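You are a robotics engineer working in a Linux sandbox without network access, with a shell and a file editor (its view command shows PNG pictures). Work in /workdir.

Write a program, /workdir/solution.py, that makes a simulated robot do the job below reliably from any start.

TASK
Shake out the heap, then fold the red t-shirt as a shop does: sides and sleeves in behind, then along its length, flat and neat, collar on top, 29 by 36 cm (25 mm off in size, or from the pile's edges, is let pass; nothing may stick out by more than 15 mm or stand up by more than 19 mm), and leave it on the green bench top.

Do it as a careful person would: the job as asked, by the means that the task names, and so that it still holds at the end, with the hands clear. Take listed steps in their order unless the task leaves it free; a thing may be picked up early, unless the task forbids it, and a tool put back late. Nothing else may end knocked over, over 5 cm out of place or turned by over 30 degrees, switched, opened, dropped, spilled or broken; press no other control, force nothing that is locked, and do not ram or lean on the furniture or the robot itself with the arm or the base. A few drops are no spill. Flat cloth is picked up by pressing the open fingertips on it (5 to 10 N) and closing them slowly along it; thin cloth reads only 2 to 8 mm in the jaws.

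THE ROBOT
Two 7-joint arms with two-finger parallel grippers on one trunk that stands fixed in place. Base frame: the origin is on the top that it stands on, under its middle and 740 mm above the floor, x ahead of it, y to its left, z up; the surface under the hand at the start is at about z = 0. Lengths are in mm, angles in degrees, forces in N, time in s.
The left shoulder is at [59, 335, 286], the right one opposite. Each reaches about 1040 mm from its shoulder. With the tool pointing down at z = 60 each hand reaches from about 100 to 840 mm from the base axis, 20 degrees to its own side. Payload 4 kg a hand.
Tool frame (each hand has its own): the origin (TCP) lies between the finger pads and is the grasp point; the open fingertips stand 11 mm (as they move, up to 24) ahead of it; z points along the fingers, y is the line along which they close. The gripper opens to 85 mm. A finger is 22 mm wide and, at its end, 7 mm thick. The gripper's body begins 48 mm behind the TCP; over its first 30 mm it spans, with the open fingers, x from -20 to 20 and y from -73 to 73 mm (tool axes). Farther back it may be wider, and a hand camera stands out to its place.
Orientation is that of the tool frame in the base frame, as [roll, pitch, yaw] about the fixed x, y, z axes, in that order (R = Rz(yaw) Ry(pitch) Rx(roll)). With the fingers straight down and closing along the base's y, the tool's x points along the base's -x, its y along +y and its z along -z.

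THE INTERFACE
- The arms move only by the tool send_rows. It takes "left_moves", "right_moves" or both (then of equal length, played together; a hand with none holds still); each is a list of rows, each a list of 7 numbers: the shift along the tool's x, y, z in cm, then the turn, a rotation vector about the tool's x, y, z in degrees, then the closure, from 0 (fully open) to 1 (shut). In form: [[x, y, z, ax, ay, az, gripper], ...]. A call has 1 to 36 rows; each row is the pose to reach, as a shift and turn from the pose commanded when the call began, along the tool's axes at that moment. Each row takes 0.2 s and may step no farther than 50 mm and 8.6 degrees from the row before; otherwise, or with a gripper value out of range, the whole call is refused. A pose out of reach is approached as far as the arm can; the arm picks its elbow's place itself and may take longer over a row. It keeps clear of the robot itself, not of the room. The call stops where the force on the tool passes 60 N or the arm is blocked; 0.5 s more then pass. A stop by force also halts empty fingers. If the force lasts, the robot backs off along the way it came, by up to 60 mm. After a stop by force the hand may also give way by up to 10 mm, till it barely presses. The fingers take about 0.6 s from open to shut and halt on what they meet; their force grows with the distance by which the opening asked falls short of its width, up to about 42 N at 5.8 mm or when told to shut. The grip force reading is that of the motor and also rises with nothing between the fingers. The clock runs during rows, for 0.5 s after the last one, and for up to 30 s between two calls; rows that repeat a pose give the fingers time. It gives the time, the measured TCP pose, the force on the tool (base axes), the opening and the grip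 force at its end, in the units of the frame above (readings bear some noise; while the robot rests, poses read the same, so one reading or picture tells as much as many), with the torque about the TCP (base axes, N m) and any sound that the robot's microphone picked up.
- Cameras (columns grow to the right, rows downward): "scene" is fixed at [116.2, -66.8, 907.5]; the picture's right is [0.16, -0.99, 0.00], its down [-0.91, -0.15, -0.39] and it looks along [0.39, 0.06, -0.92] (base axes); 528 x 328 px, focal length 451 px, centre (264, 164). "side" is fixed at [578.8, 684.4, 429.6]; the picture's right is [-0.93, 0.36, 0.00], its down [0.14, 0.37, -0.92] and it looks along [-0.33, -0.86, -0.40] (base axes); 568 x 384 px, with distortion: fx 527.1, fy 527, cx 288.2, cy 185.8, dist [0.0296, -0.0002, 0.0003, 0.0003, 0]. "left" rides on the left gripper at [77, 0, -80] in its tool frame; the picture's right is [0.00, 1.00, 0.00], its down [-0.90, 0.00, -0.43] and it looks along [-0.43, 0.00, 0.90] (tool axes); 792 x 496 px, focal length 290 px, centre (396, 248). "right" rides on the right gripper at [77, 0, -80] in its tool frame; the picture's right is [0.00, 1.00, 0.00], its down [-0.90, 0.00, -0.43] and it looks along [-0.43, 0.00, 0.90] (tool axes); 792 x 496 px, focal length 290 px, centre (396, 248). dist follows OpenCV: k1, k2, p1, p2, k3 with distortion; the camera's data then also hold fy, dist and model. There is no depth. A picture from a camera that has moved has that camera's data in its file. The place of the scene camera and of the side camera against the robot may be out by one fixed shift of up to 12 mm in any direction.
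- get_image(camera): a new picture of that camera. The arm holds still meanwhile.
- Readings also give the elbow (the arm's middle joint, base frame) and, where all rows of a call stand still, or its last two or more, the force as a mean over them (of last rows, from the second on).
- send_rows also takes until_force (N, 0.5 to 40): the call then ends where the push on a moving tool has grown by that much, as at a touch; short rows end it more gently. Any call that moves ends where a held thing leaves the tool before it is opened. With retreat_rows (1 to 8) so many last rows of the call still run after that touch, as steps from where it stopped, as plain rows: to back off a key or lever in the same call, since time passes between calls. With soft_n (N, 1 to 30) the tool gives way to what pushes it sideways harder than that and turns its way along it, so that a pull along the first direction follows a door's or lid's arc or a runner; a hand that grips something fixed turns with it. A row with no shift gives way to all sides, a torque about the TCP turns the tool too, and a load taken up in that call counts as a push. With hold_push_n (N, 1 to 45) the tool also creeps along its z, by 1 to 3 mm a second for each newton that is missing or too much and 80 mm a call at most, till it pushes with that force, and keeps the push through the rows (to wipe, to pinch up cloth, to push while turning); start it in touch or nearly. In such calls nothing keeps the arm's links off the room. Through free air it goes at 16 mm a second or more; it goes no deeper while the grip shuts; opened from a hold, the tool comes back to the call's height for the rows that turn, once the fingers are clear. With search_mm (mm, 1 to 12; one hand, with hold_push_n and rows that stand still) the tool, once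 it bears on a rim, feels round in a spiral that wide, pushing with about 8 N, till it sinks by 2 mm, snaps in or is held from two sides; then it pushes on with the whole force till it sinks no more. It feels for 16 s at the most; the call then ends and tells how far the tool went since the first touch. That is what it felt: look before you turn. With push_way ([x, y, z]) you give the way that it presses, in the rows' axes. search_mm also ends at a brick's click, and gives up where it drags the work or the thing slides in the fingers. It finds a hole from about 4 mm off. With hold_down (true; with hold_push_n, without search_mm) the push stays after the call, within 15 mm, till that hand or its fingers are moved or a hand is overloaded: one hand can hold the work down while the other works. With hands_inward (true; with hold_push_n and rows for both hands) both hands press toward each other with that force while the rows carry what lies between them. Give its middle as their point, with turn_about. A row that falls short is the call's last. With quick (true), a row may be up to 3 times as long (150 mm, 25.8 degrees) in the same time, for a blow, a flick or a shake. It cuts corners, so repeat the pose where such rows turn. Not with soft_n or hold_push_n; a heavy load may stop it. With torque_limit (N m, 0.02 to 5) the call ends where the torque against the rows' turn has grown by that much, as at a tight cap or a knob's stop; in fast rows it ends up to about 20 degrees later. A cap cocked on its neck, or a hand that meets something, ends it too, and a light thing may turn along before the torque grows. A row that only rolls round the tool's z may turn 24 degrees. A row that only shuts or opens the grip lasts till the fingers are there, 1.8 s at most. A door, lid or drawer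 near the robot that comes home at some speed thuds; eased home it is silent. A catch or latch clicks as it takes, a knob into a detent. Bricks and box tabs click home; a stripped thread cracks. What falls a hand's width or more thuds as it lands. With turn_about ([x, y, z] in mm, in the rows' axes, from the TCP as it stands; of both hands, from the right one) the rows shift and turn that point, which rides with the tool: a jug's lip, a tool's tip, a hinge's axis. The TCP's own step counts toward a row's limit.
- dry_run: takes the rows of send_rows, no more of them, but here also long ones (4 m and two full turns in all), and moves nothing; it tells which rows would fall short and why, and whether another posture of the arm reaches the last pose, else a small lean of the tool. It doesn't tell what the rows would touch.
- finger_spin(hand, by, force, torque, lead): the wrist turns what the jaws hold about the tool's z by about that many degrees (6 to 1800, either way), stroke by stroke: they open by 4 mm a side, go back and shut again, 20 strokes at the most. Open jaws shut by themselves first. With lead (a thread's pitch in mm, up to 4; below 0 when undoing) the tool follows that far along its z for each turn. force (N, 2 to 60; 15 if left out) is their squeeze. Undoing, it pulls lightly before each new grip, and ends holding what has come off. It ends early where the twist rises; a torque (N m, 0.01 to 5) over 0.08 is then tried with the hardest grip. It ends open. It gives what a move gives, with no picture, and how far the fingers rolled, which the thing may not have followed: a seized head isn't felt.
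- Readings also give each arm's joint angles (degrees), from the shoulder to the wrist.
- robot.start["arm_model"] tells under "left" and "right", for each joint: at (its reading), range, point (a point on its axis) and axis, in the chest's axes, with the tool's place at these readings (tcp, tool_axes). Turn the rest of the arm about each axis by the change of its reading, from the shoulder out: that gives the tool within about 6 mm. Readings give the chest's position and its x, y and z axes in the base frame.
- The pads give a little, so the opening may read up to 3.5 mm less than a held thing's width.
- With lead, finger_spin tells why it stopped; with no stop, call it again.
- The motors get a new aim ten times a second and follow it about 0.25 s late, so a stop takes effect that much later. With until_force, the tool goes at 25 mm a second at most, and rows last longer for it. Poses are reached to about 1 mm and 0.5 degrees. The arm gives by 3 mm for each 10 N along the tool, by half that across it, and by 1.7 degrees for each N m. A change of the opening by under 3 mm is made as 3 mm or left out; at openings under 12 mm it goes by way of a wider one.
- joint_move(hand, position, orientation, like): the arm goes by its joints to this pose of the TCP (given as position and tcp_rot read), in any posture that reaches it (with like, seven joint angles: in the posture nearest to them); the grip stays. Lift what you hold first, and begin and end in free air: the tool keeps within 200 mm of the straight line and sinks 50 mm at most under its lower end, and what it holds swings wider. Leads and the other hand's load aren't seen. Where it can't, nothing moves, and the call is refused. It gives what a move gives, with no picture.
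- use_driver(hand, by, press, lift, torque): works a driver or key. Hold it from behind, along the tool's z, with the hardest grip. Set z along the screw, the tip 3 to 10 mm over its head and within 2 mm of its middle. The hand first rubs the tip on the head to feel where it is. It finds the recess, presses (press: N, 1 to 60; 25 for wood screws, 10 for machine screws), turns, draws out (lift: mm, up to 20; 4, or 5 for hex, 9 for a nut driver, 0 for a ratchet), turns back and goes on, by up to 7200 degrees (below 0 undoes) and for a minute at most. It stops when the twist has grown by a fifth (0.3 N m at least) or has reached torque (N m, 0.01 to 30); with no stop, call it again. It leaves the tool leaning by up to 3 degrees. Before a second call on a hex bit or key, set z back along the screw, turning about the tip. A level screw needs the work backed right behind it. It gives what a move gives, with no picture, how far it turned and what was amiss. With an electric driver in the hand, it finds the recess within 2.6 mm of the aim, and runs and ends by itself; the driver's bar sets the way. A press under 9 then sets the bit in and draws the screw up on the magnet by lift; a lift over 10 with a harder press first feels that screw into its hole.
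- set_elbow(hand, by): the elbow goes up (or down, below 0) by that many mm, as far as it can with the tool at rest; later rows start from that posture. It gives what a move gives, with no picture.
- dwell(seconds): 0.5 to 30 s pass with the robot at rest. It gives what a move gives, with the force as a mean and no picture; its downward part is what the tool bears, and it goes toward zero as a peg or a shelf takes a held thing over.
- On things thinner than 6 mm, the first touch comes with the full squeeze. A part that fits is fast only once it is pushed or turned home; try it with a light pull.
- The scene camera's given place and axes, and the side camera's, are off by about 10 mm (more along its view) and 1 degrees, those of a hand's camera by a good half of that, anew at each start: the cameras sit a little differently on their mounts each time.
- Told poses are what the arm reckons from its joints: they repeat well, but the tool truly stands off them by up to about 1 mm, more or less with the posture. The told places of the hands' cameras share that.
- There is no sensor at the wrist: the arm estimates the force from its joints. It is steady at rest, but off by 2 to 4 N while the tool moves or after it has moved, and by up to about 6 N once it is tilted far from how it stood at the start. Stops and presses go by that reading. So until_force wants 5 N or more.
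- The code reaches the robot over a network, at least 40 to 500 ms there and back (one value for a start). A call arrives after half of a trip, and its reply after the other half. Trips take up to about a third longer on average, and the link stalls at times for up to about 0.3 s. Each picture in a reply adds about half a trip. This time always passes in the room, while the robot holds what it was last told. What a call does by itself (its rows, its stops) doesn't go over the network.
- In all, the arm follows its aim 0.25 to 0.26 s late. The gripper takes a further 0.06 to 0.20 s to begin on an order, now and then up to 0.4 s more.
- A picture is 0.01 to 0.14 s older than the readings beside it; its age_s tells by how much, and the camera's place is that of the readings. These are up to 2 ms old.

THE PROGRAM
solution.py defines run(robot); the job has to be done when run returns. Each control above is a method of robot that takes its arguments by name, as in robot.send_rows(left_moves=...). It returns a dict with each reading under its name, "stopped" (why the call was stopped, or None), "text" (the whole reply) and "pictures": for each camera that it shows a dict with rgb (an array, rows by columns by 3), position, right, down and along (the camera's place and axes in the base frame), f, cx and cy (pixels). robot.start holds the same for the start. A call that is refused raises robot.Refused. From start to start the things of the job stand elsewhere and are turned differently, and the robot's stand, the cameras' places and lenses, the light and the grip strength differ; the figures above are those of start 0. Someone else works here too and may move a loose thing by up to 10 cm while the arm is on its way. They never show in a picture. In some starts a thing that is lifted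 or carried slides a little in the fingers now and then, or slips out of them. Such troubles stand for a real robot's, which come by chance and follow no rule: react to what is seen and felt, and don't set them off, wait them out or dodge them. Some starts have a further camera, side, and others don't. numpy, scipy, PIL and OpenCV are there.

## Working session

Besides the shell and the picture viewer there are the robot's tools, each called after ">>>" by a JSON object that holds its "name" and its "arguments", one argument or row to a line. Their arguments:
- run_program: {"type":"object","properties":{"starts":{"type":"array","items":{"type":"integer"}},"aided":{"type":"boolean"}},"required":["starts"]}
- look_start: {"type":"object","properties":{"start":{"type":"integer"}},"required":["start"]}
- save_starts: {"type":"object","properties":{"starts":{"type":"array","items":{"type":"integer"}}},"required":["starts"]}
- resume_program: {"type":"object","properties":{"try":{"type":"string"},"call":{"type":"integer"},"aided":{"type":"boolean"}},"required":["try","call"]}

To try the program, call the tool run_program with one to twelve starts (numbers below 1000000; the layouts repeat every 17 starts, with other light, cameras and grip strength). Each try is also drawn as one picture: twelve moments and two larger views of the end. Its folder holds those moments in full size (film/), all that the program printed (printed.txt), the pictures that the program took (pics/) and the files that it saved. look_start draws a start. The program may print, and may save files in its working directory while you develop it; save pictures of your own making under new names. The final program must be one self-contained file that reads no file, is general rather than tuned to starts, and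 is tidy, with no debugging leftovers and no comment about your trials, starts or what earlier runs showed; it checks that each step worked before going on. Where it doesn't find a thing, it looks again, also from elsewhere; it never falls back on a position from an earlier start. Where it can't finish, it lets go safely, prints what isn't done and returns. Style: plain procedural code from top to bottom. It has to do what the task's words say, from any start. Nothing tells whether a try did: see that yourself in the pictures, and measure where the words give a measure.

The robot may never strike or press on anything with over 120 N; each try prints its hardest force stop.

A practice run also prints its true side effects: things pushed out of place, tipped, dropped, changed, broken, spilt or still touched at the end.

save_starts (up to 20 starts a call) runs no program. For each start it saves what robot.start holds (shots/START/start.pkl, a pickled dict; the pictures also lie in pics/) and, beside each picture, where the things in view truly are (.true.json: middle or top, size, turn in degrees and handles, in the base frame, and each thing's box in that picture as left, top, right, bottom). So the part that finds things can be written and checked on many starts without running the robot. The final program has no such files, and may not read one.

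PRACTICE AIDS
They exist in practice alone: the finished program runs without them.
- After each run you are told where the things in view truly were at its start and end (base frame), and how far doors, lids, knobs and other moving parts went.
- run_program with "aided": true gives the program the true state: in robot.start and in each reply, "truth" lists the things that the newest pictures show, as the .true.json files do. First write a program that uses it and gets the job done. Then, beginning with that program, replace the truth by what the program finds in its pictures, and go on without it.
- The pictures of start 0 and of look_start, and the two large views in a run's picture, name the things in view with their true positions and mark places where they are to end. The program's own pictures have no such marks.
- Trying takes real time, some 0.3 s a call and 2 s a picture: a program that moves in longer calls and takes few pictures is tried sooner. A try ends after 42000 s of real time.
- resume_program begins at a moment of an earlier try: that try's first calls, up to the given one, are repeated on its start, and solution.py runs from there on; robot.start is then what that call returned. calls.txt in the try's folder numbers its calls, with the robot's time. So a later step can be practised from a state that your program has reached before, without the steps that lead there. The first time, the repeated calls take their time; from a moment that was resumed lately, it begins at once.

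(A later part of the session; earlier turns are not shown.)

```bash
cd /workdir; wc -l src/*; cat build.sh; cat src/a_motion.py
```

```text
  356 src/a_motion.py
  241 src/b_vision.py
  272 src/c_shirt.py
  192 src/d_hands.py
   82 src/d_plans.py
  305 src/e_steps.py
   51 src/z_dev.py
 1499 total
#!/bin/bash
# dev build -> $1 (default dev_solution.py); "final" strips the DEV lines into solution.py
cd /workdir
if [ "$1" = final ]; then cat src/[a-y]_*.py | grep -v '#DEV$' > solution.py; else cat src/[a-z]_*.py > ${1:-dev_solution.py}; fi
"""Shake out a heaped t-shirt and fold it as a shop does, with two arms and their hand cameras."""
import contextlib
import itertools

import cv2
import numpy as np
from scipy.optimize import least_squares
from scipy.spatial import cKDTree
from scipy.spatial.transform import Rotation as Rot

HANDS = ("left", "right")
OTHER = {"left": "right", "right": "left"}
SIDE = {"left": 1, "right": -1}
UPPER_ARM, FOREARM, WRIST_TO_TIPS, SHOULDER_HEIGHT = 420.8, 314.3, 331.0, 286.0
# Balls that cover a gripper, its camera and the wrist: tool x, y, z and radius.
HAND_BALLS = np.array([[0, 0, 8, 14], [0, 45, -60, 28], [0, -45, -60, 28], [0, 0, -100, 44], [80, 0, -82, 22],
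                       [-45, 0, -110, 24], [55, 24, -155, 26], [55, -24, -155, 26], [0, 0, -170, 46],
                       [0, 0, -240, 52], [0, 0, -310, 56]], float)
ARM_RADII = np.r_[HAND_BALLS[:, 3], 50, 50, 50, 58, 52, 52, 52]
JOINT_MARGINS, MOST_RISK = np.array([8, 8, 8, 3, 8, 5, 10]), 24

# What is known of the robot and the room, and the last readings.
W = {}


class Trouble(Exception):
    """A step did not work out."""


class OutOfReach(Trouble):
    """A step can't be done where the shirt lies."""


def unit(v):
    return np.asarray(v, float) / max(np.linalg.norm(v), 1e-9)


def heading(v):
    return np.degrees(np.arctan2(v[1], v[0]))


def direction(angle):
    return np.array([np.cos(np.radians(angle)), np.sin(np.radians(angle))])


def axes_of(angle):
    """Rows: the direction at this angle, and the one to its left."""
    return np.array([direction(angle), direction(angle + 90)])


def wrap(angle):
    return (angle + 180) % 360 - 180


def at(xy, z):
    return np.array([xy[0], xy[1], z], float)


# ---------------------------------------------------------------- arms
# A hand's state: the place of its fingertips (3), the way in which its camera stands out (yaw), the opening,
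# and its lean (2) beyond the tilt that the arm needs at that place.

def load_arms(start):
    W["arm"], W["shoulder"], W["state"] = {}, {}, {}
    chest = np.array(start["chest position"], float)
    for hand in HANDS:
        model = start["arm_model"][hand]
        axes = np.array([unit(a) for a in model["axis"]])
        points = np.array(model["point"]) + chest
        W["arm"][hand] = dict(at=np.array(model["at"]), limits=np.array(model["range"]).T, axes=axes, points=points,
                              skew=np.array([np.cross(np.eye(3), a) for a in axes]), tcp=model["tcp"] + chest,
                              tool=Rot.from_matrix(np.array(model["tool_axes"]).T).as_matrix())
        W["shoulder"][hand] = points[0, :2]
        sync(hand)


def forward(hand, q):
    """Tool place and axes, and the joints' places and axes, for a stack of postures."""
    arm = W["arm"][hand]
    a = np.radians(q - arm["at"])[..., None, None]
    turns = np.eye(3) + np.sin(a) * arm["skew"] + (1 - np.cos(a)) * (arm["skew"] @ arm["skew"])
    links = np.diff(np.vstack([arm["points"], arm["tcp"]]), axis=0)
    for j in range(1, 7):
        turns[:, j] = turns[:, j - 1] @ turns[:, j]
    ends = arm["points"][0] + np.cumsum((turns @ links[..., None])[..., 0], axis=1)
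    joints = np.concatenate([np.broadcast_to(arm["points"][0], (len(q), 1, 3)), ends[:, :6]], axis=1)
    return ends[:, 6], turns[:, 6] @ arm["tool"], joints, (turns @ arm["axes"][..., None])[..., 0]


def cover(place, turn, joints):
    shoulder, elbow, wrist = joints[:, 1:2], joints[:, 3:4], joints[:, 5:6]
    return np.concatenate([place[:, None] + HAND_BALLS[:, :3] @ turn.transpose(0, 2, 1),
                           wrist + (elbow - wrist) * np.array([.25, .5, .75, 1])[:, None],
                           elbow + (shoulder - elbow) * np.array([.25, .5, .75])[:, None]], axis=1)


def follow(hand, places, turns):
    """Postures that the arm takes along several paths, the balls that cover it, and how far it falls short."""
    low, high = W["arm"][hand]["limits"]
    q = np.tile(np.array(W["reply"][hand + "_joint angles"], float), (len(places), 1))
    place, turn, joints, axes = forward(hand, q)
    postures, balls, short = [], [], []
    for k in range(places.shape[1]):
        for step in range(3):
            d = turns[:, k] @ turn.transpose(0, 2, 1)
            error = np.c_[(places[:, k] - place) / 300, (d - d.transpose(0, 2, 1))[:, [2, 0, 1], [1, 2, 0]] / 2]
            if step == 2:
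                break
            jac = np.concatenate([np.cross(axes, place[:, None] - joints) / 300, axes], axis=2)
            jac = jac * ((q > low) & (q < high) | (step == 0))[..., None]
            dq = jac @ np.linalg.solve(jac.transpose(0, 2, 1) @ jac + 1e-3 * np.eye(6), error[..., None])
            q = np.clip(q + np.clip(np.degrees(dq[..., 0]), -25, 25), low, high)
            place, turn, joints, axes = forward(hand, q)
        postures.append(q)
        balls.append(cover(place, turn, joints))
        short.append(300 * np.linalg.norm(error, axis=1))
    return np.stack(postures, 1), np.stack(balls, 1), np.stack(short, 1)


def tilt_for(hand, places):
    """The least tilt of the fingers (a rotation vector) that leaves the arm at ease and the wrist off the wall."""
    out = places[:, :2] - W["shoulder"][hand]
    reach = np.linalg.norm(out, axis=1)[:, None]
    tilts = np.arange(-35, 120, 1.0)
    a = reach - WRIST_TO_TIPS * np.sin(np.radians(tilts))
    b = places[:, 2:] + WRIST_TO_TIPS * np.cos(np.radians(tilts)) - SHOULDER_HEIGHT
    span = np.hypot(a, b)
    bend = np.arccos(np.clip((span ** 2 - UPPER_ARM ** 2 - FOREARM ** 2) / (2 * UPPER_ARM * FOREARM), -1, 1))
    lift = np.arctan2(a, b) - np.arctan2(FOREARM * np.sin(bend), UPPER_ARM + FOREARM * np.cos(bend))
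    wrist = 180 - tilts - np.degrees(lift + bend)
    strain = ((np.maximum(span - 700, 0) / 3) ** 2 + (np.maximum(275 - span, 0) / 3) ** 2
              + np.maximum(wrist - 100, 0) ** 2 + np.maximum(12 - wrist, 0) ** 2 + (np.maximum(90 - a, 0) / 10) ** 2)
    cost = strain + 2 * np.abs(tilts)
    weight = np.exp(cost.min(1, keepdims=True) - cost)
    tilt = np.c_[out[:, 1], -out[:, 0]] / reach * ((weight * tilts).sum(1) / weight.sum(1))[:, None]
    if "bench" in W:
        back, left = W["bench"]["axes"]
        need = np.clip((places[:, :2] @ back - W["bench"]["wall"] + 130) / 3, -90, 32)
        tilt -= np.maximum(need + tilt @ left, 0)[:, None] * left
    return tilt


def tips_ahead(opening):
    """How far the fingertips stand ahead of the TCP."""
    return 11 + 53 * (np.cos(np.arcsin((opening / 2 - 5.1) / 57)) - 0.755)


def tips_offset(turns, opening):
    """From the TCP to the middle between the fingertips, taken at the height of their lowest corner."""
    axes = turns.as_matrix()
    sag = 8 * np.abs(axes[..., 2, 0:1]) + opening / 2 * np.abs(axes[..., 2, 1:2])
    return axes[..., 2] * tips_ahead(opening) - sag * [0, 0, 1]


def tool_poses(hand, states):
    places, index = np.unique(states[:, :3].round(3), axis=0, return_inverse=True)
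    lean = np.c_[tilt_for(hand, places)[index.ravel()] + states[:, 5:7], np.zeros(len(states))]
    upright = Rot.from_euler("xz", np.c_[np.full(len(states), 180), states[:, 3]], degrees=True)
    turns = Rot.from_rotvec(lean, degrees=True) * upright
    return states[:, :3] - tips_offset(turns, states[:, 4:5]), turns


def azimuth(hand, place):
    return heading(np.asarray(place[:2]) - W["shoulder"][hand])


def sync(hand):
    """Take the hand's state from its readings."""
    reply = W["reply"]
    turn = Rot.from_euler("xyz", reply[hand + "_tcp_rot"], degrees=True)
    z = turn.apply([0, 0, 1])
    opening = W["state"][hand][4] if hand in W["state"] else min(reply[hand + "_gripper_width"], 85)
    place = reply[hand + "_position"] + tips_offset(turn, opening)
    lean = unit(np.cross([0, 0, -1], z)) * np.degrees(np.arccos(np.clip(-z[2], -1, 1)))
    yaw = heading((Rot.from_rotvec(-lean, degrees=True) * turn).apply([1, 0, 0]))
    near = azimuth(hand, place) - SIDE[hand] * reply[hand + "_joint angles"][6]
    W["state"][hand] = np.r_[place, near + wrap(yaw - near), opening, lean[:2] - tilt_for(hand, place[None])[0]]


def place_of(hand):
    return W["state"][hand][:3].copy()


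def pose(place=None, yaw=None, opening=None, lean=None, play=0):
    """A hand's goal; what is left out stays as it is, and the place may shift by about the play if need be."""
    goal = np.r_[np.full(7, np.nan), play]
    for part, value in ((slice(0, 3), place), (3, yaw), (4, opening), (slice(5, 7), lean)):
        if value is not None:
            goal[part] = value
    return goal


# A way is a dict of goals by hand, maybe with a speed or a number of rows.

def goals_of(ways):
    """The present states of both hands, and then their goals in each way."""
    return np.array([[np.r_[W["state"][hand], 0] for hand in HANDS]]
                    + [[way.get(hand, pose()) for hand in HANDS] for way in ways])


def filled(goals):
    states = goals[..., :7].copy()
    for k in range(1, states.shape[-3]):
        states[..., k, :, :] = np.where(np.isnan(states[..., k, :, :]), states[..., k - 1, :, :], states[..., k, :, :])
    return states


def pacing(ways, quick=False, parts=12):
    """For each row that it takes to go through the ways, the share that each of their goals has in it."""
    states, fine = filled(goals_of(ways)), np.linspace(0, 1, parts + 1)
    between = states[:-1, None] + fine[:, None, None] * np.diff(states, axis=0)[:, None]
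    speeds, need = np.array([(way.get("speed", 235), way.get("rows", 1) / parts) for way in ways]).T[..., None]
    for k, hand in enumerate(HANDS):
        places, turns = tool_poses(hand, between[:, :, k].reshape(-1, 7))
        angles = np.r_[np.degrees((turns[:-1].inv() * turns[1:]).magnitude()), 0].reshape(len(ways), -1)[:, :-1]
        lengths = np.linalg.norm(np.diff(places.reshape(len(ways), -1, 3), axis=1), axis=2)
        need = np.maximum(need, np.maximum(angles / (20 if quick else 7.4), 5 * lengths / speeds))
    phases = []
    for k, steps in enumerate(need):
        clock, count = np.r_[0, np.cumsum(steps)], int(np.ceil(steps.sum() - 0.02))
        phases.extend(k + np.interp(np.linspace(0, clock[-1], count + 1)[1:], clock, fine))
    return np.maximum(1 - np.abs(np.array(phases)[:, None] - np.arange(len(ways) + 1)), 0)


def trace(ways, quick=False, parts=12):
    """Row by row states of both hands."""
    return np.tensordot(pacing(ways, quick, parts), filled(goals_of(ways)), 1)


def room_gaps(balls):
    """Least clearance between an arm and the walls, the things past the bench's end, the post and the arms' feet."""
    x, y, z = balls[..., 0], balls[..., 1], balls[..., 2]
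    gaps = np.hypot(x + 0.2 * np.maximum(z - 90, 0), y) - np.where(z < 150, 65, 25)
    for foot in W["shoulder"].values():
        apart = np.hypot(np.hypot(x - foot[0], y - foot[1]), np.maximum(z - SHOULDER_HEIGHT, 0)) - 50
        gaps[..., :-3] = np.minimum(gaps, apart)[..., :-3]
    gaps[..., 1:] = np.minimum(gaps, z)[..., 1:]
    if "bench" in W:
        bench = W["bench"]
        back, left = np.moveaxis(balls[..., :2] @ bench["axes"].T, -1, 0)
        gaps = np.minimum(gaps, np.minimum(bench["wall"] - back, left - bench["right"]))
        for past, height in ((80, 100), (200, 350)):
            gaps = np.minimum(gaps, np.hypot(np.maximum(bench["left"] + past - left, 0), np.maximum(z - height, 0)))
    return (gaps - ARM_RADII).min(-1)


def rehearse(traces):
    """For each row of several traces, by how much (in mm or degrees) the arms would fall short, or come nearer to
    a joint's end, to the room or to each other than is safe. What is too near already counts if it gets nearer."""
    start = np.broadcast_to(goals_of([])[..., :7], (len(traces), 1, 2, 7))
    traces, faults, bodies = np.concatenate([start, traces], axis=1), [], []
    for k, hand in enumerate(HANDS):
        paths, index = np.unique(traces[:, :, k].round(3), axis=0, return_inverse=True)
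        places, turns = tool_poses(hand, paths.reshape(-1, 7))
        q, body, short = follow(hand, places.reshape(len(paths), -1, 3), turns.as_matrix().reshape(len(paths), -1, 3, 3))
        low, high = W["arm"][hand]["limits"]
        ends = np.maximum(JOINT_MARGINS - np.minimum(q - low, high - q), 0).sum(2)
        faults += [fault[index.ravel()] for fault in (2 * short - 3, ends, 16 - room_gaps(body))]
        bodies.append(body[index.ravel()].astype(np.float32))
    squares = [(body ** 2).sum(-1) for body in bodies]
    apart = np.sqrt(np.abs(squares[0][..., None] + squares[1][..., None, :] - 2 * bodies[0] @ bodies[1].swapaxes(2, 3)))
    faults = np.maximum(np.stack(faults + [18 - (apart - ARM_RADII[:, None] - ARM_RADII).min((2, 3))], -1), 0)
    return np.maximum(faults[:, 1:] - faults[:, :1], 0)


def ease(ways):
    """Turn and lean the hands, and shift the goals that have play, as little as lets the arms get through.

    Gives the new ways, the risk that is left, and a measure of how much was changed.
    """
    goals, shares = goals_of(ways), pacing(ways)
    states, give = filled(goals), np.zeros(goals.shape)
    travelled = np.linalg.norm(np.diff(states[..., :2], axis=0), axis=-1)
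    free = np.maximum(np.minimum(travelled / 100, 1), states[1:, :, 2] > 150) * ~np.isnan(goals[1:, :, :7]).all(-1)
    give[1:, :, [3, 5, 6]] = (free * (free > 0.3))[..., None] * [12, 8, 8]
    give[..., :2], give[..., 2] = goals[..., 7:] / 5, np.minimum(goals[..., 7], states[..., 2] - 100) / 5
    pressing = (states[..., 2] < 4) & (states[..., 4] > 0)
    tilts = np.stack([tilt_for(hand, states[:, k, :3]) for k, hand in enumerate(HANDS)], 1)

    def outcome(xs):
        change = np.zeros((len(xs),) + goals.shape)
        change[:, give > 0] = xs * give[give > 0]
        turned = np.cumsum(change[..., :7] * [0, 0, 0, 1, 0, 1, 1], axis=1)
        varied = filled(goals + change * (np.arange(8) < 3)) + turned
        faults = rehearse(np.einsum("rk,nkhs->nrhs", shares, varied))
        askew = ((tilts + varied[..., 5:7]) * np.moveaxis(direction(varied[..., 3]), 0, -1)).sum(-1)[:, pressing]
        strain = np.c_[xs, (turned[..., [3, 5, 6]] / [20, 12, 12]).reshape(len(xs), -1), 1.5 * askew]
        return varied, faults, strain

    def errors(xs):
        _, faults, strain = outcome(xs)
        return np.c_[faults.reshape(len(xs), -1), strain]

    def slopes(x):
        tried = errors(x + 0.1 * np.eye(len(x) + 1, len(x), -1))
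        return (tried[1:] - tried[0]).T / 0.1

    x = np.zeros((give > 0).sum())
    (varied,), (faults,), (strain,) = outcome(x[None])
    if len(x) and faults.max(0).sum() > (MOST_RISK - 4 if all("eased" in way for way in ways) else 3):
        x = least_squares(lambda x: errors(x[None])[0], x, slopes, ftol=0.02, max_nfev=14).x
        (varied,), (faults,), (strain,) = outcome(x[None])
    ways = [dict(way, eased=True, **dict(zip(HANDS, np.c_[state, [0, 0]]))) for way, state in zip(ways, varied[1:])]
    return ways, faults.max(0).sum(), np.linalg.norm(strain)


def choose(plans, costs=0):
    """The best of several lists of ways: its index, its eased ways, its risk and how awkward it is."""
    traces = [trace(ways) for ways in plans]
    lengths = np.array([len(rows) for rows in traces])
    faults = rehearse(np.array([rows[np.minimum(np.arange(lengths.max()), len(rows) - 1)] for rows in traces]))
    costs, found = lengths / 2 + costs, []
    for k in np.argsort(costs + np.sqrt((faults ** 2).sum((1, 2))) / 3)[:8]:
        ways, risk, strain = ease(plans[k])
        found.append(dict(index=k, ways=ways, risk=risk, bother=4 * max(risk - 3, 0) + 2 * strain))
        if risk < 5 and strain < 6:
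            break
    log("choose of", len(plans), [(int(f["index"]), round(f["bother"]), round(f["risk"])) for f in found], why(min(found, key=lambda plan: costs[plan["index"]] + plan["bother"])["ways"]))  #DEV
    return min(found, key=lambda plan: costs[plan["index"]] + plan["bother"])


def play(rows, **options):
    """Send a trace; it is trouble if it doesn't run to its end."""
    hands = [k for k, hand in enumerate(HANDS) if not np.allclose(rows[:, k], W["state"][hand])]
    for first in range(0, len(rows) if hands else 0, 36):
        call, ends = {}, {}
        for k in hands:
            hand, states = HANDS[k], rows[first:first + 36, k]
            places, turns = tool_poses(hand, np.vstack([W["state"][hand], states]))
            back = turns[0].inv()
            call[hand + "_moves"] = np.c_[back.apply(places[1:] - places[0]) / 10,
                                          (back * turns[1:]).as_rotvec(degrees=True),
                                          np.clip(1 - states[:, 4] / 85, 0, 1)].tolist()
            ends[hand] = states[-1].copy(), places[-1]
        reply = W["reply"] = W["robot"].send_rows(**call, **options)
        missed = 0
        for hand, (state, place) in ends.items():
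            if not reply["stopped"]:
                W["state"][hand] = state
            elif reply[hand + "_gripper_width"] > 16 or W["state"][hand][4] > 0:
                W["state"][hand][4] = min(reply[hand + "_gripper_width"], 85)
            miss = np.linalg.norm(place - reply[hand + "_position"])
            missed = max(missed, miss)
            if reply["stopped"] or miss > 15 or miss > 5 and state[2] > 100 and state[4] > 0:
                sync(hand)
        report(call, options, missed)  #DEV
        if reply["stopped"] or missed > 30:
            raise Trouble(reply["stopped"] or "an arm fell short")


def move(*ways, quick=False):
    ways, risk, strain = ease(ways)
    log("risk", round(risk), "strain", round(strain, 1), why(ways)) if risk > 2 or strain > 1 else None  #DEV
    if risk > MOST_RISK:
        raise Trouble("the way is not free")
    play(trace(ways, quick, 96), **({"quick": True} if quick else {}))
```

```bash
cd /workdir; cat src/d_hands.py src/d_plans.py
```

```text
# ---------------------------------------------------------------- handling cloth

HOVER, JAWS, PATIENCE = 110.0, 42.0, 520.0


def holds(hand):
    return W["state"][hand][4] == 0 and W["reply"][hand + "_gripper_width"] > 1


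def carry(*ways, quick=False):
    """Move with cloth in hand, and make sure that it is still there."""
    holders = [hand for hand in HANDS if holds(hand)]
    move(*ways, quick=quick)
    if not all(holds(hand) for hand in holders):
        raise Trouble("the cloth slipped out")


def detour(goal):
    """Ways to a goal by a halfway point that has play, so that the arms can get round each other and the room."""
    return [{hand: np.r_[(W["state"][hand] + goal[hand][:7]) / 2, 150] for hand in goal}, goal]


def travel(*goals):
    """Take the hands to the best of several goals."""
    carry(*choose([detour(goal) for goal in goals])["ways"])


def both(frame, ahead, height, span, yaws=None, **rest):
    """Goals for the two hands, this far apart along a frame's line, but neither farther out than it may go."""
    out = {hand: min(ahead, frame["limits"][hand] if "limits" in frame else ahead) for hand in HANDS}
    half = np.sqrt(max(span ** 2 - (out["left"] - out["right"]) ** 2, 0)) / 2
    return {hand: pose(spot_in(frame, out[hand], SIDE[hand] * half, height), yaws and yaws[hand], **rest)
            for hand in HANDS}


def hanging(frame, span, yaws=None, **rest):
    return both(frame, frame["hang"], HANG_HEIGHT, span, yaws, **rest)


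def perch(frame, hand, ahead, across, height, view):
    """A pose near this one, off the walls and with the arm at ease, looking to its own side (1) or the other (-1)."""
    shifts = np.array(list(itertools.product(range(-200, 201, 10), repeat=2)), float)
    origin, angle, points = frame["origin"][None], frame["angle"], shifts + [ahead, across]
    spots = spread(origin, angle, points)[0]
    cost = np.abs(shifts) @ [0.5, 1.5] + np.maximum(np.abs(reach_to(origin, angle, points, SIDE[hand])[0] - 530) - 70, 0)
    cost += 5 * np.maximum(np.maximum(120 - wall_gaps(origin, angle, points)[0], spots @ W["bench"]["axes"][1] - W["bench"]["left"] - 60), 0)
    return pose(at(spots[cost.argmin()], height), angle - SIDE[hand] * view * 90, 85, (0, 0), play=80)


def park(hand):
    return perch(W["lanes"][OTHER[hand]], hand, 0, SIDE[hand] * 450, 360, -1)


def look(frame, aside=0):
    """Pictures from both hands, high over the bench."""
    W["middle"] = spot_in(frame, 260, 0, 0)[:2]  #DEV
    travel(*[{hand: perch(frame, hand, 240, aside + SIDE[hand] * 210, 450, view) for hand, view in zip(HANDS, views)}
             for views in itertools.product((1, -1), repeat=2)])
    raise_elbows()
    return [shoot(hand) for hand in HANDS]


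def levelled(hand, spot, yaw):
    """The lean with which both fingertips meet the bench together."""
    return -direction(yaw) * (tilt_for(hand, at(spot, 0)[None])[0] @ direction(yaw))


def plan_reach(choices, costs, then=lambda grips, yaws: [], height=HOVER, crosswise=25):
    """Plan how to bring open hands over one of several sets of grips (by hand: a spot, and the line of the pleat).

    The wrists are turned so that the ways given by then(grips, yaws) can follow; at a cost, a pleat may lie crosswise.
    """
    plans, notes = [], []
    for grips, cost in zip(choices, costs):
        spots = {hand: spot for hand, (spot, _) in grips.items()}
        for twists in itertools.product((0, 90, 180, 270), repeat=len(grips)):
            yaws = {hand: azimuth(hand, spot) + wrap(line + twist - azimuth(hand, spot))
                    for (hand, (spot, line)), twist in zip(grips.items(), twists)}
            over = {hand: pose(at(spot, height), yaws[hand], JAWS, levelled(hand, spot, yaws[hand]))
                    for hand, spot in spots.items()}
            plans.append(detour(over) + [{hand: pose(at(spot, 0)) for hand, spot in spots.items()}] + then(spots, yaws))
            notes.append((spots, cost, crosswise * np.count_nonzero(np.mod(twists, 180))))
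    plan = choose(plans, [cost + twisted for _, cost, twisted in notes])
    spots, _, twisted = notes[plan["index"]]
    return dict(plan, spots=spots, bother=plan["bother"] + twisted)


def reach(plan):
    """Bring the hands over the plan's spots; gives those, and the ways that are to follow the pinch."""
    if plan["risk"] > MOST_RISK - 4:
        raise OutOfReach("the arms can't do it from here")
    move(*plan["ways"][:2])
    return plan["spots"], plan["ways"][3:]


def check_unmoved(spots, mask):
    """From just above, see that the cloth still lies as it did; gives the pictures."""
    inner, outer = cv2.erode(mask, disc(12)) > 0, cv2.dilate(mask, disc(70)) == 0
    pictures = [shoot(hand) for hand in spots]
    for picture, spot in zip(pictures, spots.values()):
        cloth, bare = [e[0] > 0.5 for e in evidence([picture])]
        near = np.linalg.norm(GRID - np.float32(spot), axis=-1) < 130
        gone, come = (bare & inner & near).sum(), (cloth & outer & near & W["top"]).sum()
        log("unmoved", picture["name"], gone, come, (inner & near).sum())  #DEV
        if gone > 0.25 * (inner & near).sum() or come * CELL ** 2 > 3000:
            raise Trouble("the shirt has moved")
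    return pictures


def pinch(spots, height=0.0, toward=(0, 0)):
    """Press the open fingertips on the cloth, close them slowly along it and lift a little.

    With toward, the finger on that side stays in place and the other one does all the gathering.
    """
    sweep = {hand: direction(W["state"][hand][3] + 90) for hand in spots}
    sweep = {hand: line * (line @ toward) for hand, line in sweep.items()}
    for attempt in range(3):
        opening, z = JAWS + 12 * attempt, height - 1.5 * attempt
        ends = {hand: spot + sweep[hand] * (JAWS - 9) / 2 for hand, spot in spots.items()}

        def way(width, lift, rows=1):
            return dict({hand: pose(at(end - sweep[hand] * max(width - 9, 0) / 2, z + lift), opening=width)
                         for hand, end in ends.items()}, rows=rows)

        closing = [way(width, 0) for width in (*np.linspace(opening, 9, 5)[1:], 0)]
        move(way(opening, 20, 1 + attempt), way(opening, 0, 2), *closing, way(0, 1.5), way(0, 16, 2))
        spots = {hand: spot for hand, spot in spots.items() if not holds(hand)}
        if not spots:
            return
    raise Trouble("the fingers caught no cloth")


def shake(*hands):
    tops = {hand: place_of(hand) for hand in hands}
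    carry(*[dict({hand: pose(top - [0, 0, dip]) for hand, top in tops.items()}, speed=600)
            for dip in (110, 0, 110, 0, 0, 0)], quick=True)


def stretch(frame, span):
    """Draw the hands apart till the cloth between them is taut; gives the span at which it just isn't."""
    def pull():
        return np.subtract(W["reply"]["right_force"], W["reply"]["left_force"])[:2] @ frame["axes"][1]

    slack = pull()
    while pull() - slack < 6 and span < 860:
        span += 30
        carry(hanging(frame, span))
        log("stretch", round(span), round(pull() - slack, 1))  #DEV
    return span - 35


def laying(frame, span):
    """The ways by which hanging cloth is laid down toward the robot and let go.

    The hands first go outward and down, so that what is too long for the bench comes to lie tucked under.
    """
    return [*[both(frame, ahead, ahead - frame["drag"], span) for ahead in sorted(set(frame["limits"].values()))[::-1]],
            both(frame, 100, 40, span), dict(both(frame, 20, 7, span), speed=130),
            dict(both(frame, 10, 8, span, opening=38), rows=4), both(frame, 10, HOVER, span)]


def lay_down(frame, span):
    """Shake the cloth that hangs from both hands, and lay it down."""
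    frame = suited(frame, span)
    carry(hanging(frame, span - 18))
    shake(*HANDS)
    move(*laying(frame, span))


def let_go():
    """Lower whatever is held onto the bench, open the hands and take them clear."""
    for hand in HANDS:
        sync(hand)
    holders = [hand for hand in HANDS if holds(hand)]
    if any(place_of(hand)[2] > 150 for hand in holders):
        goal = {hand: park(hand) for hand in HANDS}
        for hand in holders:
            spot = spot_in(W["lanes"][holders[0]], 0, SIDE[hand] * 140, 80)
            goal[hand] = pose(spot, azimuth(hand, spot), 0, (0, 0), play=80)
        with contextlib.suppress(Trouble):
            travel({hand: pose(at(goal[hand], max(goal[hand][2], 420)), lean=(0, 0), play=80) for hand in HANDS})
            travel(goal)
    with contextlib.suppress(Trouble):
        play(trace([dict({hand: pose(place_of(hand) + [0, 0, 4], opening=50) for hand in HANDS}, rows=4)], parts=96))
    try:
        move({hand: pose(at(place_of(hand), max(place_of(hand)[2] + 20, 200)), play=40) for hand in HANDS})
        travel({hand: park(hand) for hand in HANDS})
    except Trouble:
        for hand in HANDS:
            reposture(hand, park(hand))


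# ---------------------------------------------------------------- plans for the steps

def plan_diagonal(frame, held, span):
    """Plan how to take cloth that is held by two far corners to where it can hang, stretch it and lay it down."""
    return choose([[hanging(frame, held - 50, dict(zip(HANDS, yaws)), lean=(0, 0)), hanging(frame, held - 10),
                    hanging(frame, span)] + laying(frame, span)
                   for yaws in itertools.product(frame["angle"] + np.array([90, -90]), repeat=2)])


def plan_hang(frame, left, right):
    """Plan how to lift the shirt by two spots and lay it down again."""
    span, line = np.linalg.norm(left - right), heading(left - right)
    frame = suited(frame, span)

    def then(_, yaws):
        yaws = {hand: yaws[hand] + wrap(frame["angle"] + 90 - line) for hand in HANDS}
        return [hanging(frame, span - 40, yaws, opening=0, lean=(0, 0)), hanging(frame, span - 10), *laying(frame, span)]

    return plan_reach([{"left": (left, line), "right": (right, line)}], [0], then)


def plan_roll(spots, ends, way, top, run, rests):
    """Plan how to pinch cloth at two spots, roll it over to the ends no higher than top, let go and stroke it flat.

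    It comes down along this run for each millimetre of its height, and is let go at the heights given by rests.
    """
    starts = spots + way * JAWS / 2
    peaks = np.minimum(top, 0.38 * (ends - starts) @ way)
    slopes, orders = np.outer(peaks, way), [HANDS, HANDS[::-1]]
    if abs(spots[0, 1] - spots[1, 1]) > 300:
        del orders[int(spots[0, 1] > spots[1, 1])]

    def then(hands, _):
        def stage(places, heights, opening=0, **pace):
            return dict({hand: pose(at(place, height), opening=opening, lean=(0, 0))
                         for hand, place, height in zip(hands, places, heights)}, **pace)

        return [stage(starts + 1.28 * slopes, peaks, speed=200), stage(ends - run * slopes, peaks, speed=220),
                stage(ends, rests, speed=130), stage(ends + 10 * way, rests, JAWS, rows=4),
                stage(ends + 55 * way, np.add(rests, 4), JAWS, rows=3), stage(ends + 60 * way, [HOVER] * 2, JAWS)]

    return plan_reach([{hand: (spot, heading(way) + 90) for hand, spot in zip(hands, spots)} for hands in orders],
                      [0, 0], then)


def plan_side(spots, hinge, way):
    """Plan the fold of a sleeve and a hem corner about the line through the hinge."""
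    starts = spots + way * JAWS / 2
    return plan_roll(spots, starts + 2 * np.outer((hinge - starts) @ way, way), way, 140, 1.28, (14, 9))


def plan_length(tops, hems, way):
    """Plan the fold that takes two spots of the shoulders' edge onto two spots of the hem."""
    return plan_roll(tops + way * JAWS / 2, hems - 25 * way, way, 88, 0.45, (21, 21))


def plan_frame(collar, span=np.linalg.norm(HEM_GRIP - SHOULDER_GRIP)):
    """Of the likely lines along which to lay the shirt down, the one from which the arms do best."""
    best = dict(cost=np.inf)
    for frame in likely_frames(collar, span):
        if frame["cost"] > best["cost"] - 10:
            break
        middle, (ahead, across) = (SHOULDER_GRIP[1] + HEM_GRIP[1]) / 2, frame["axes"]

        def spots(*points):
            return frame["origin"] + (np.array(points) + [FIRST_FOLD, -middle]) @ [ahead, -collar * across]

        if collar:
            sleeve = (min(CUFF_CORNER[0], frame["extent"] - FIRST_FOLD - 16), CUFF_CORNER[1])
            lanes = (INSET - FIRST_FOLD, WIDTH - INSET - FIRST_FOLD)
            plans = [plan_hang(frame, *spots(SHOULDER_GRIP, HEM_GRIP)[::collar]),
                     plan_side(spots(sleeve, HEM_CORNER), frame["origin"] + WIDTH * ahead, -ahead),
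                     plan_length(*[spots(*[(x, y) for x in lanes]) for y in (28, LENGTH)], -collar * across)]
        else:
            plans = [plan_diagonal(frame, 620, span)]
        log("try", collar, round(span), {k: I(frame[k]) for k in ("cost", "origin", "angle", "extent")}, I(list(frame["limits"].values())), [(round(p["bother"]), round(p["risk"])) for p in plans])  #DEV
        frame["cost"] += sum(plan["bother"] for plan in plans) / 2
        best = min(best, frame, key=lambda frame: frame["cost"])
    log("frame", collar, {k: I(best[k]) for k in ("cost", "origin", "angle", "extent")}, I(list(best["limits"].values())))  #DEV
    return best
```

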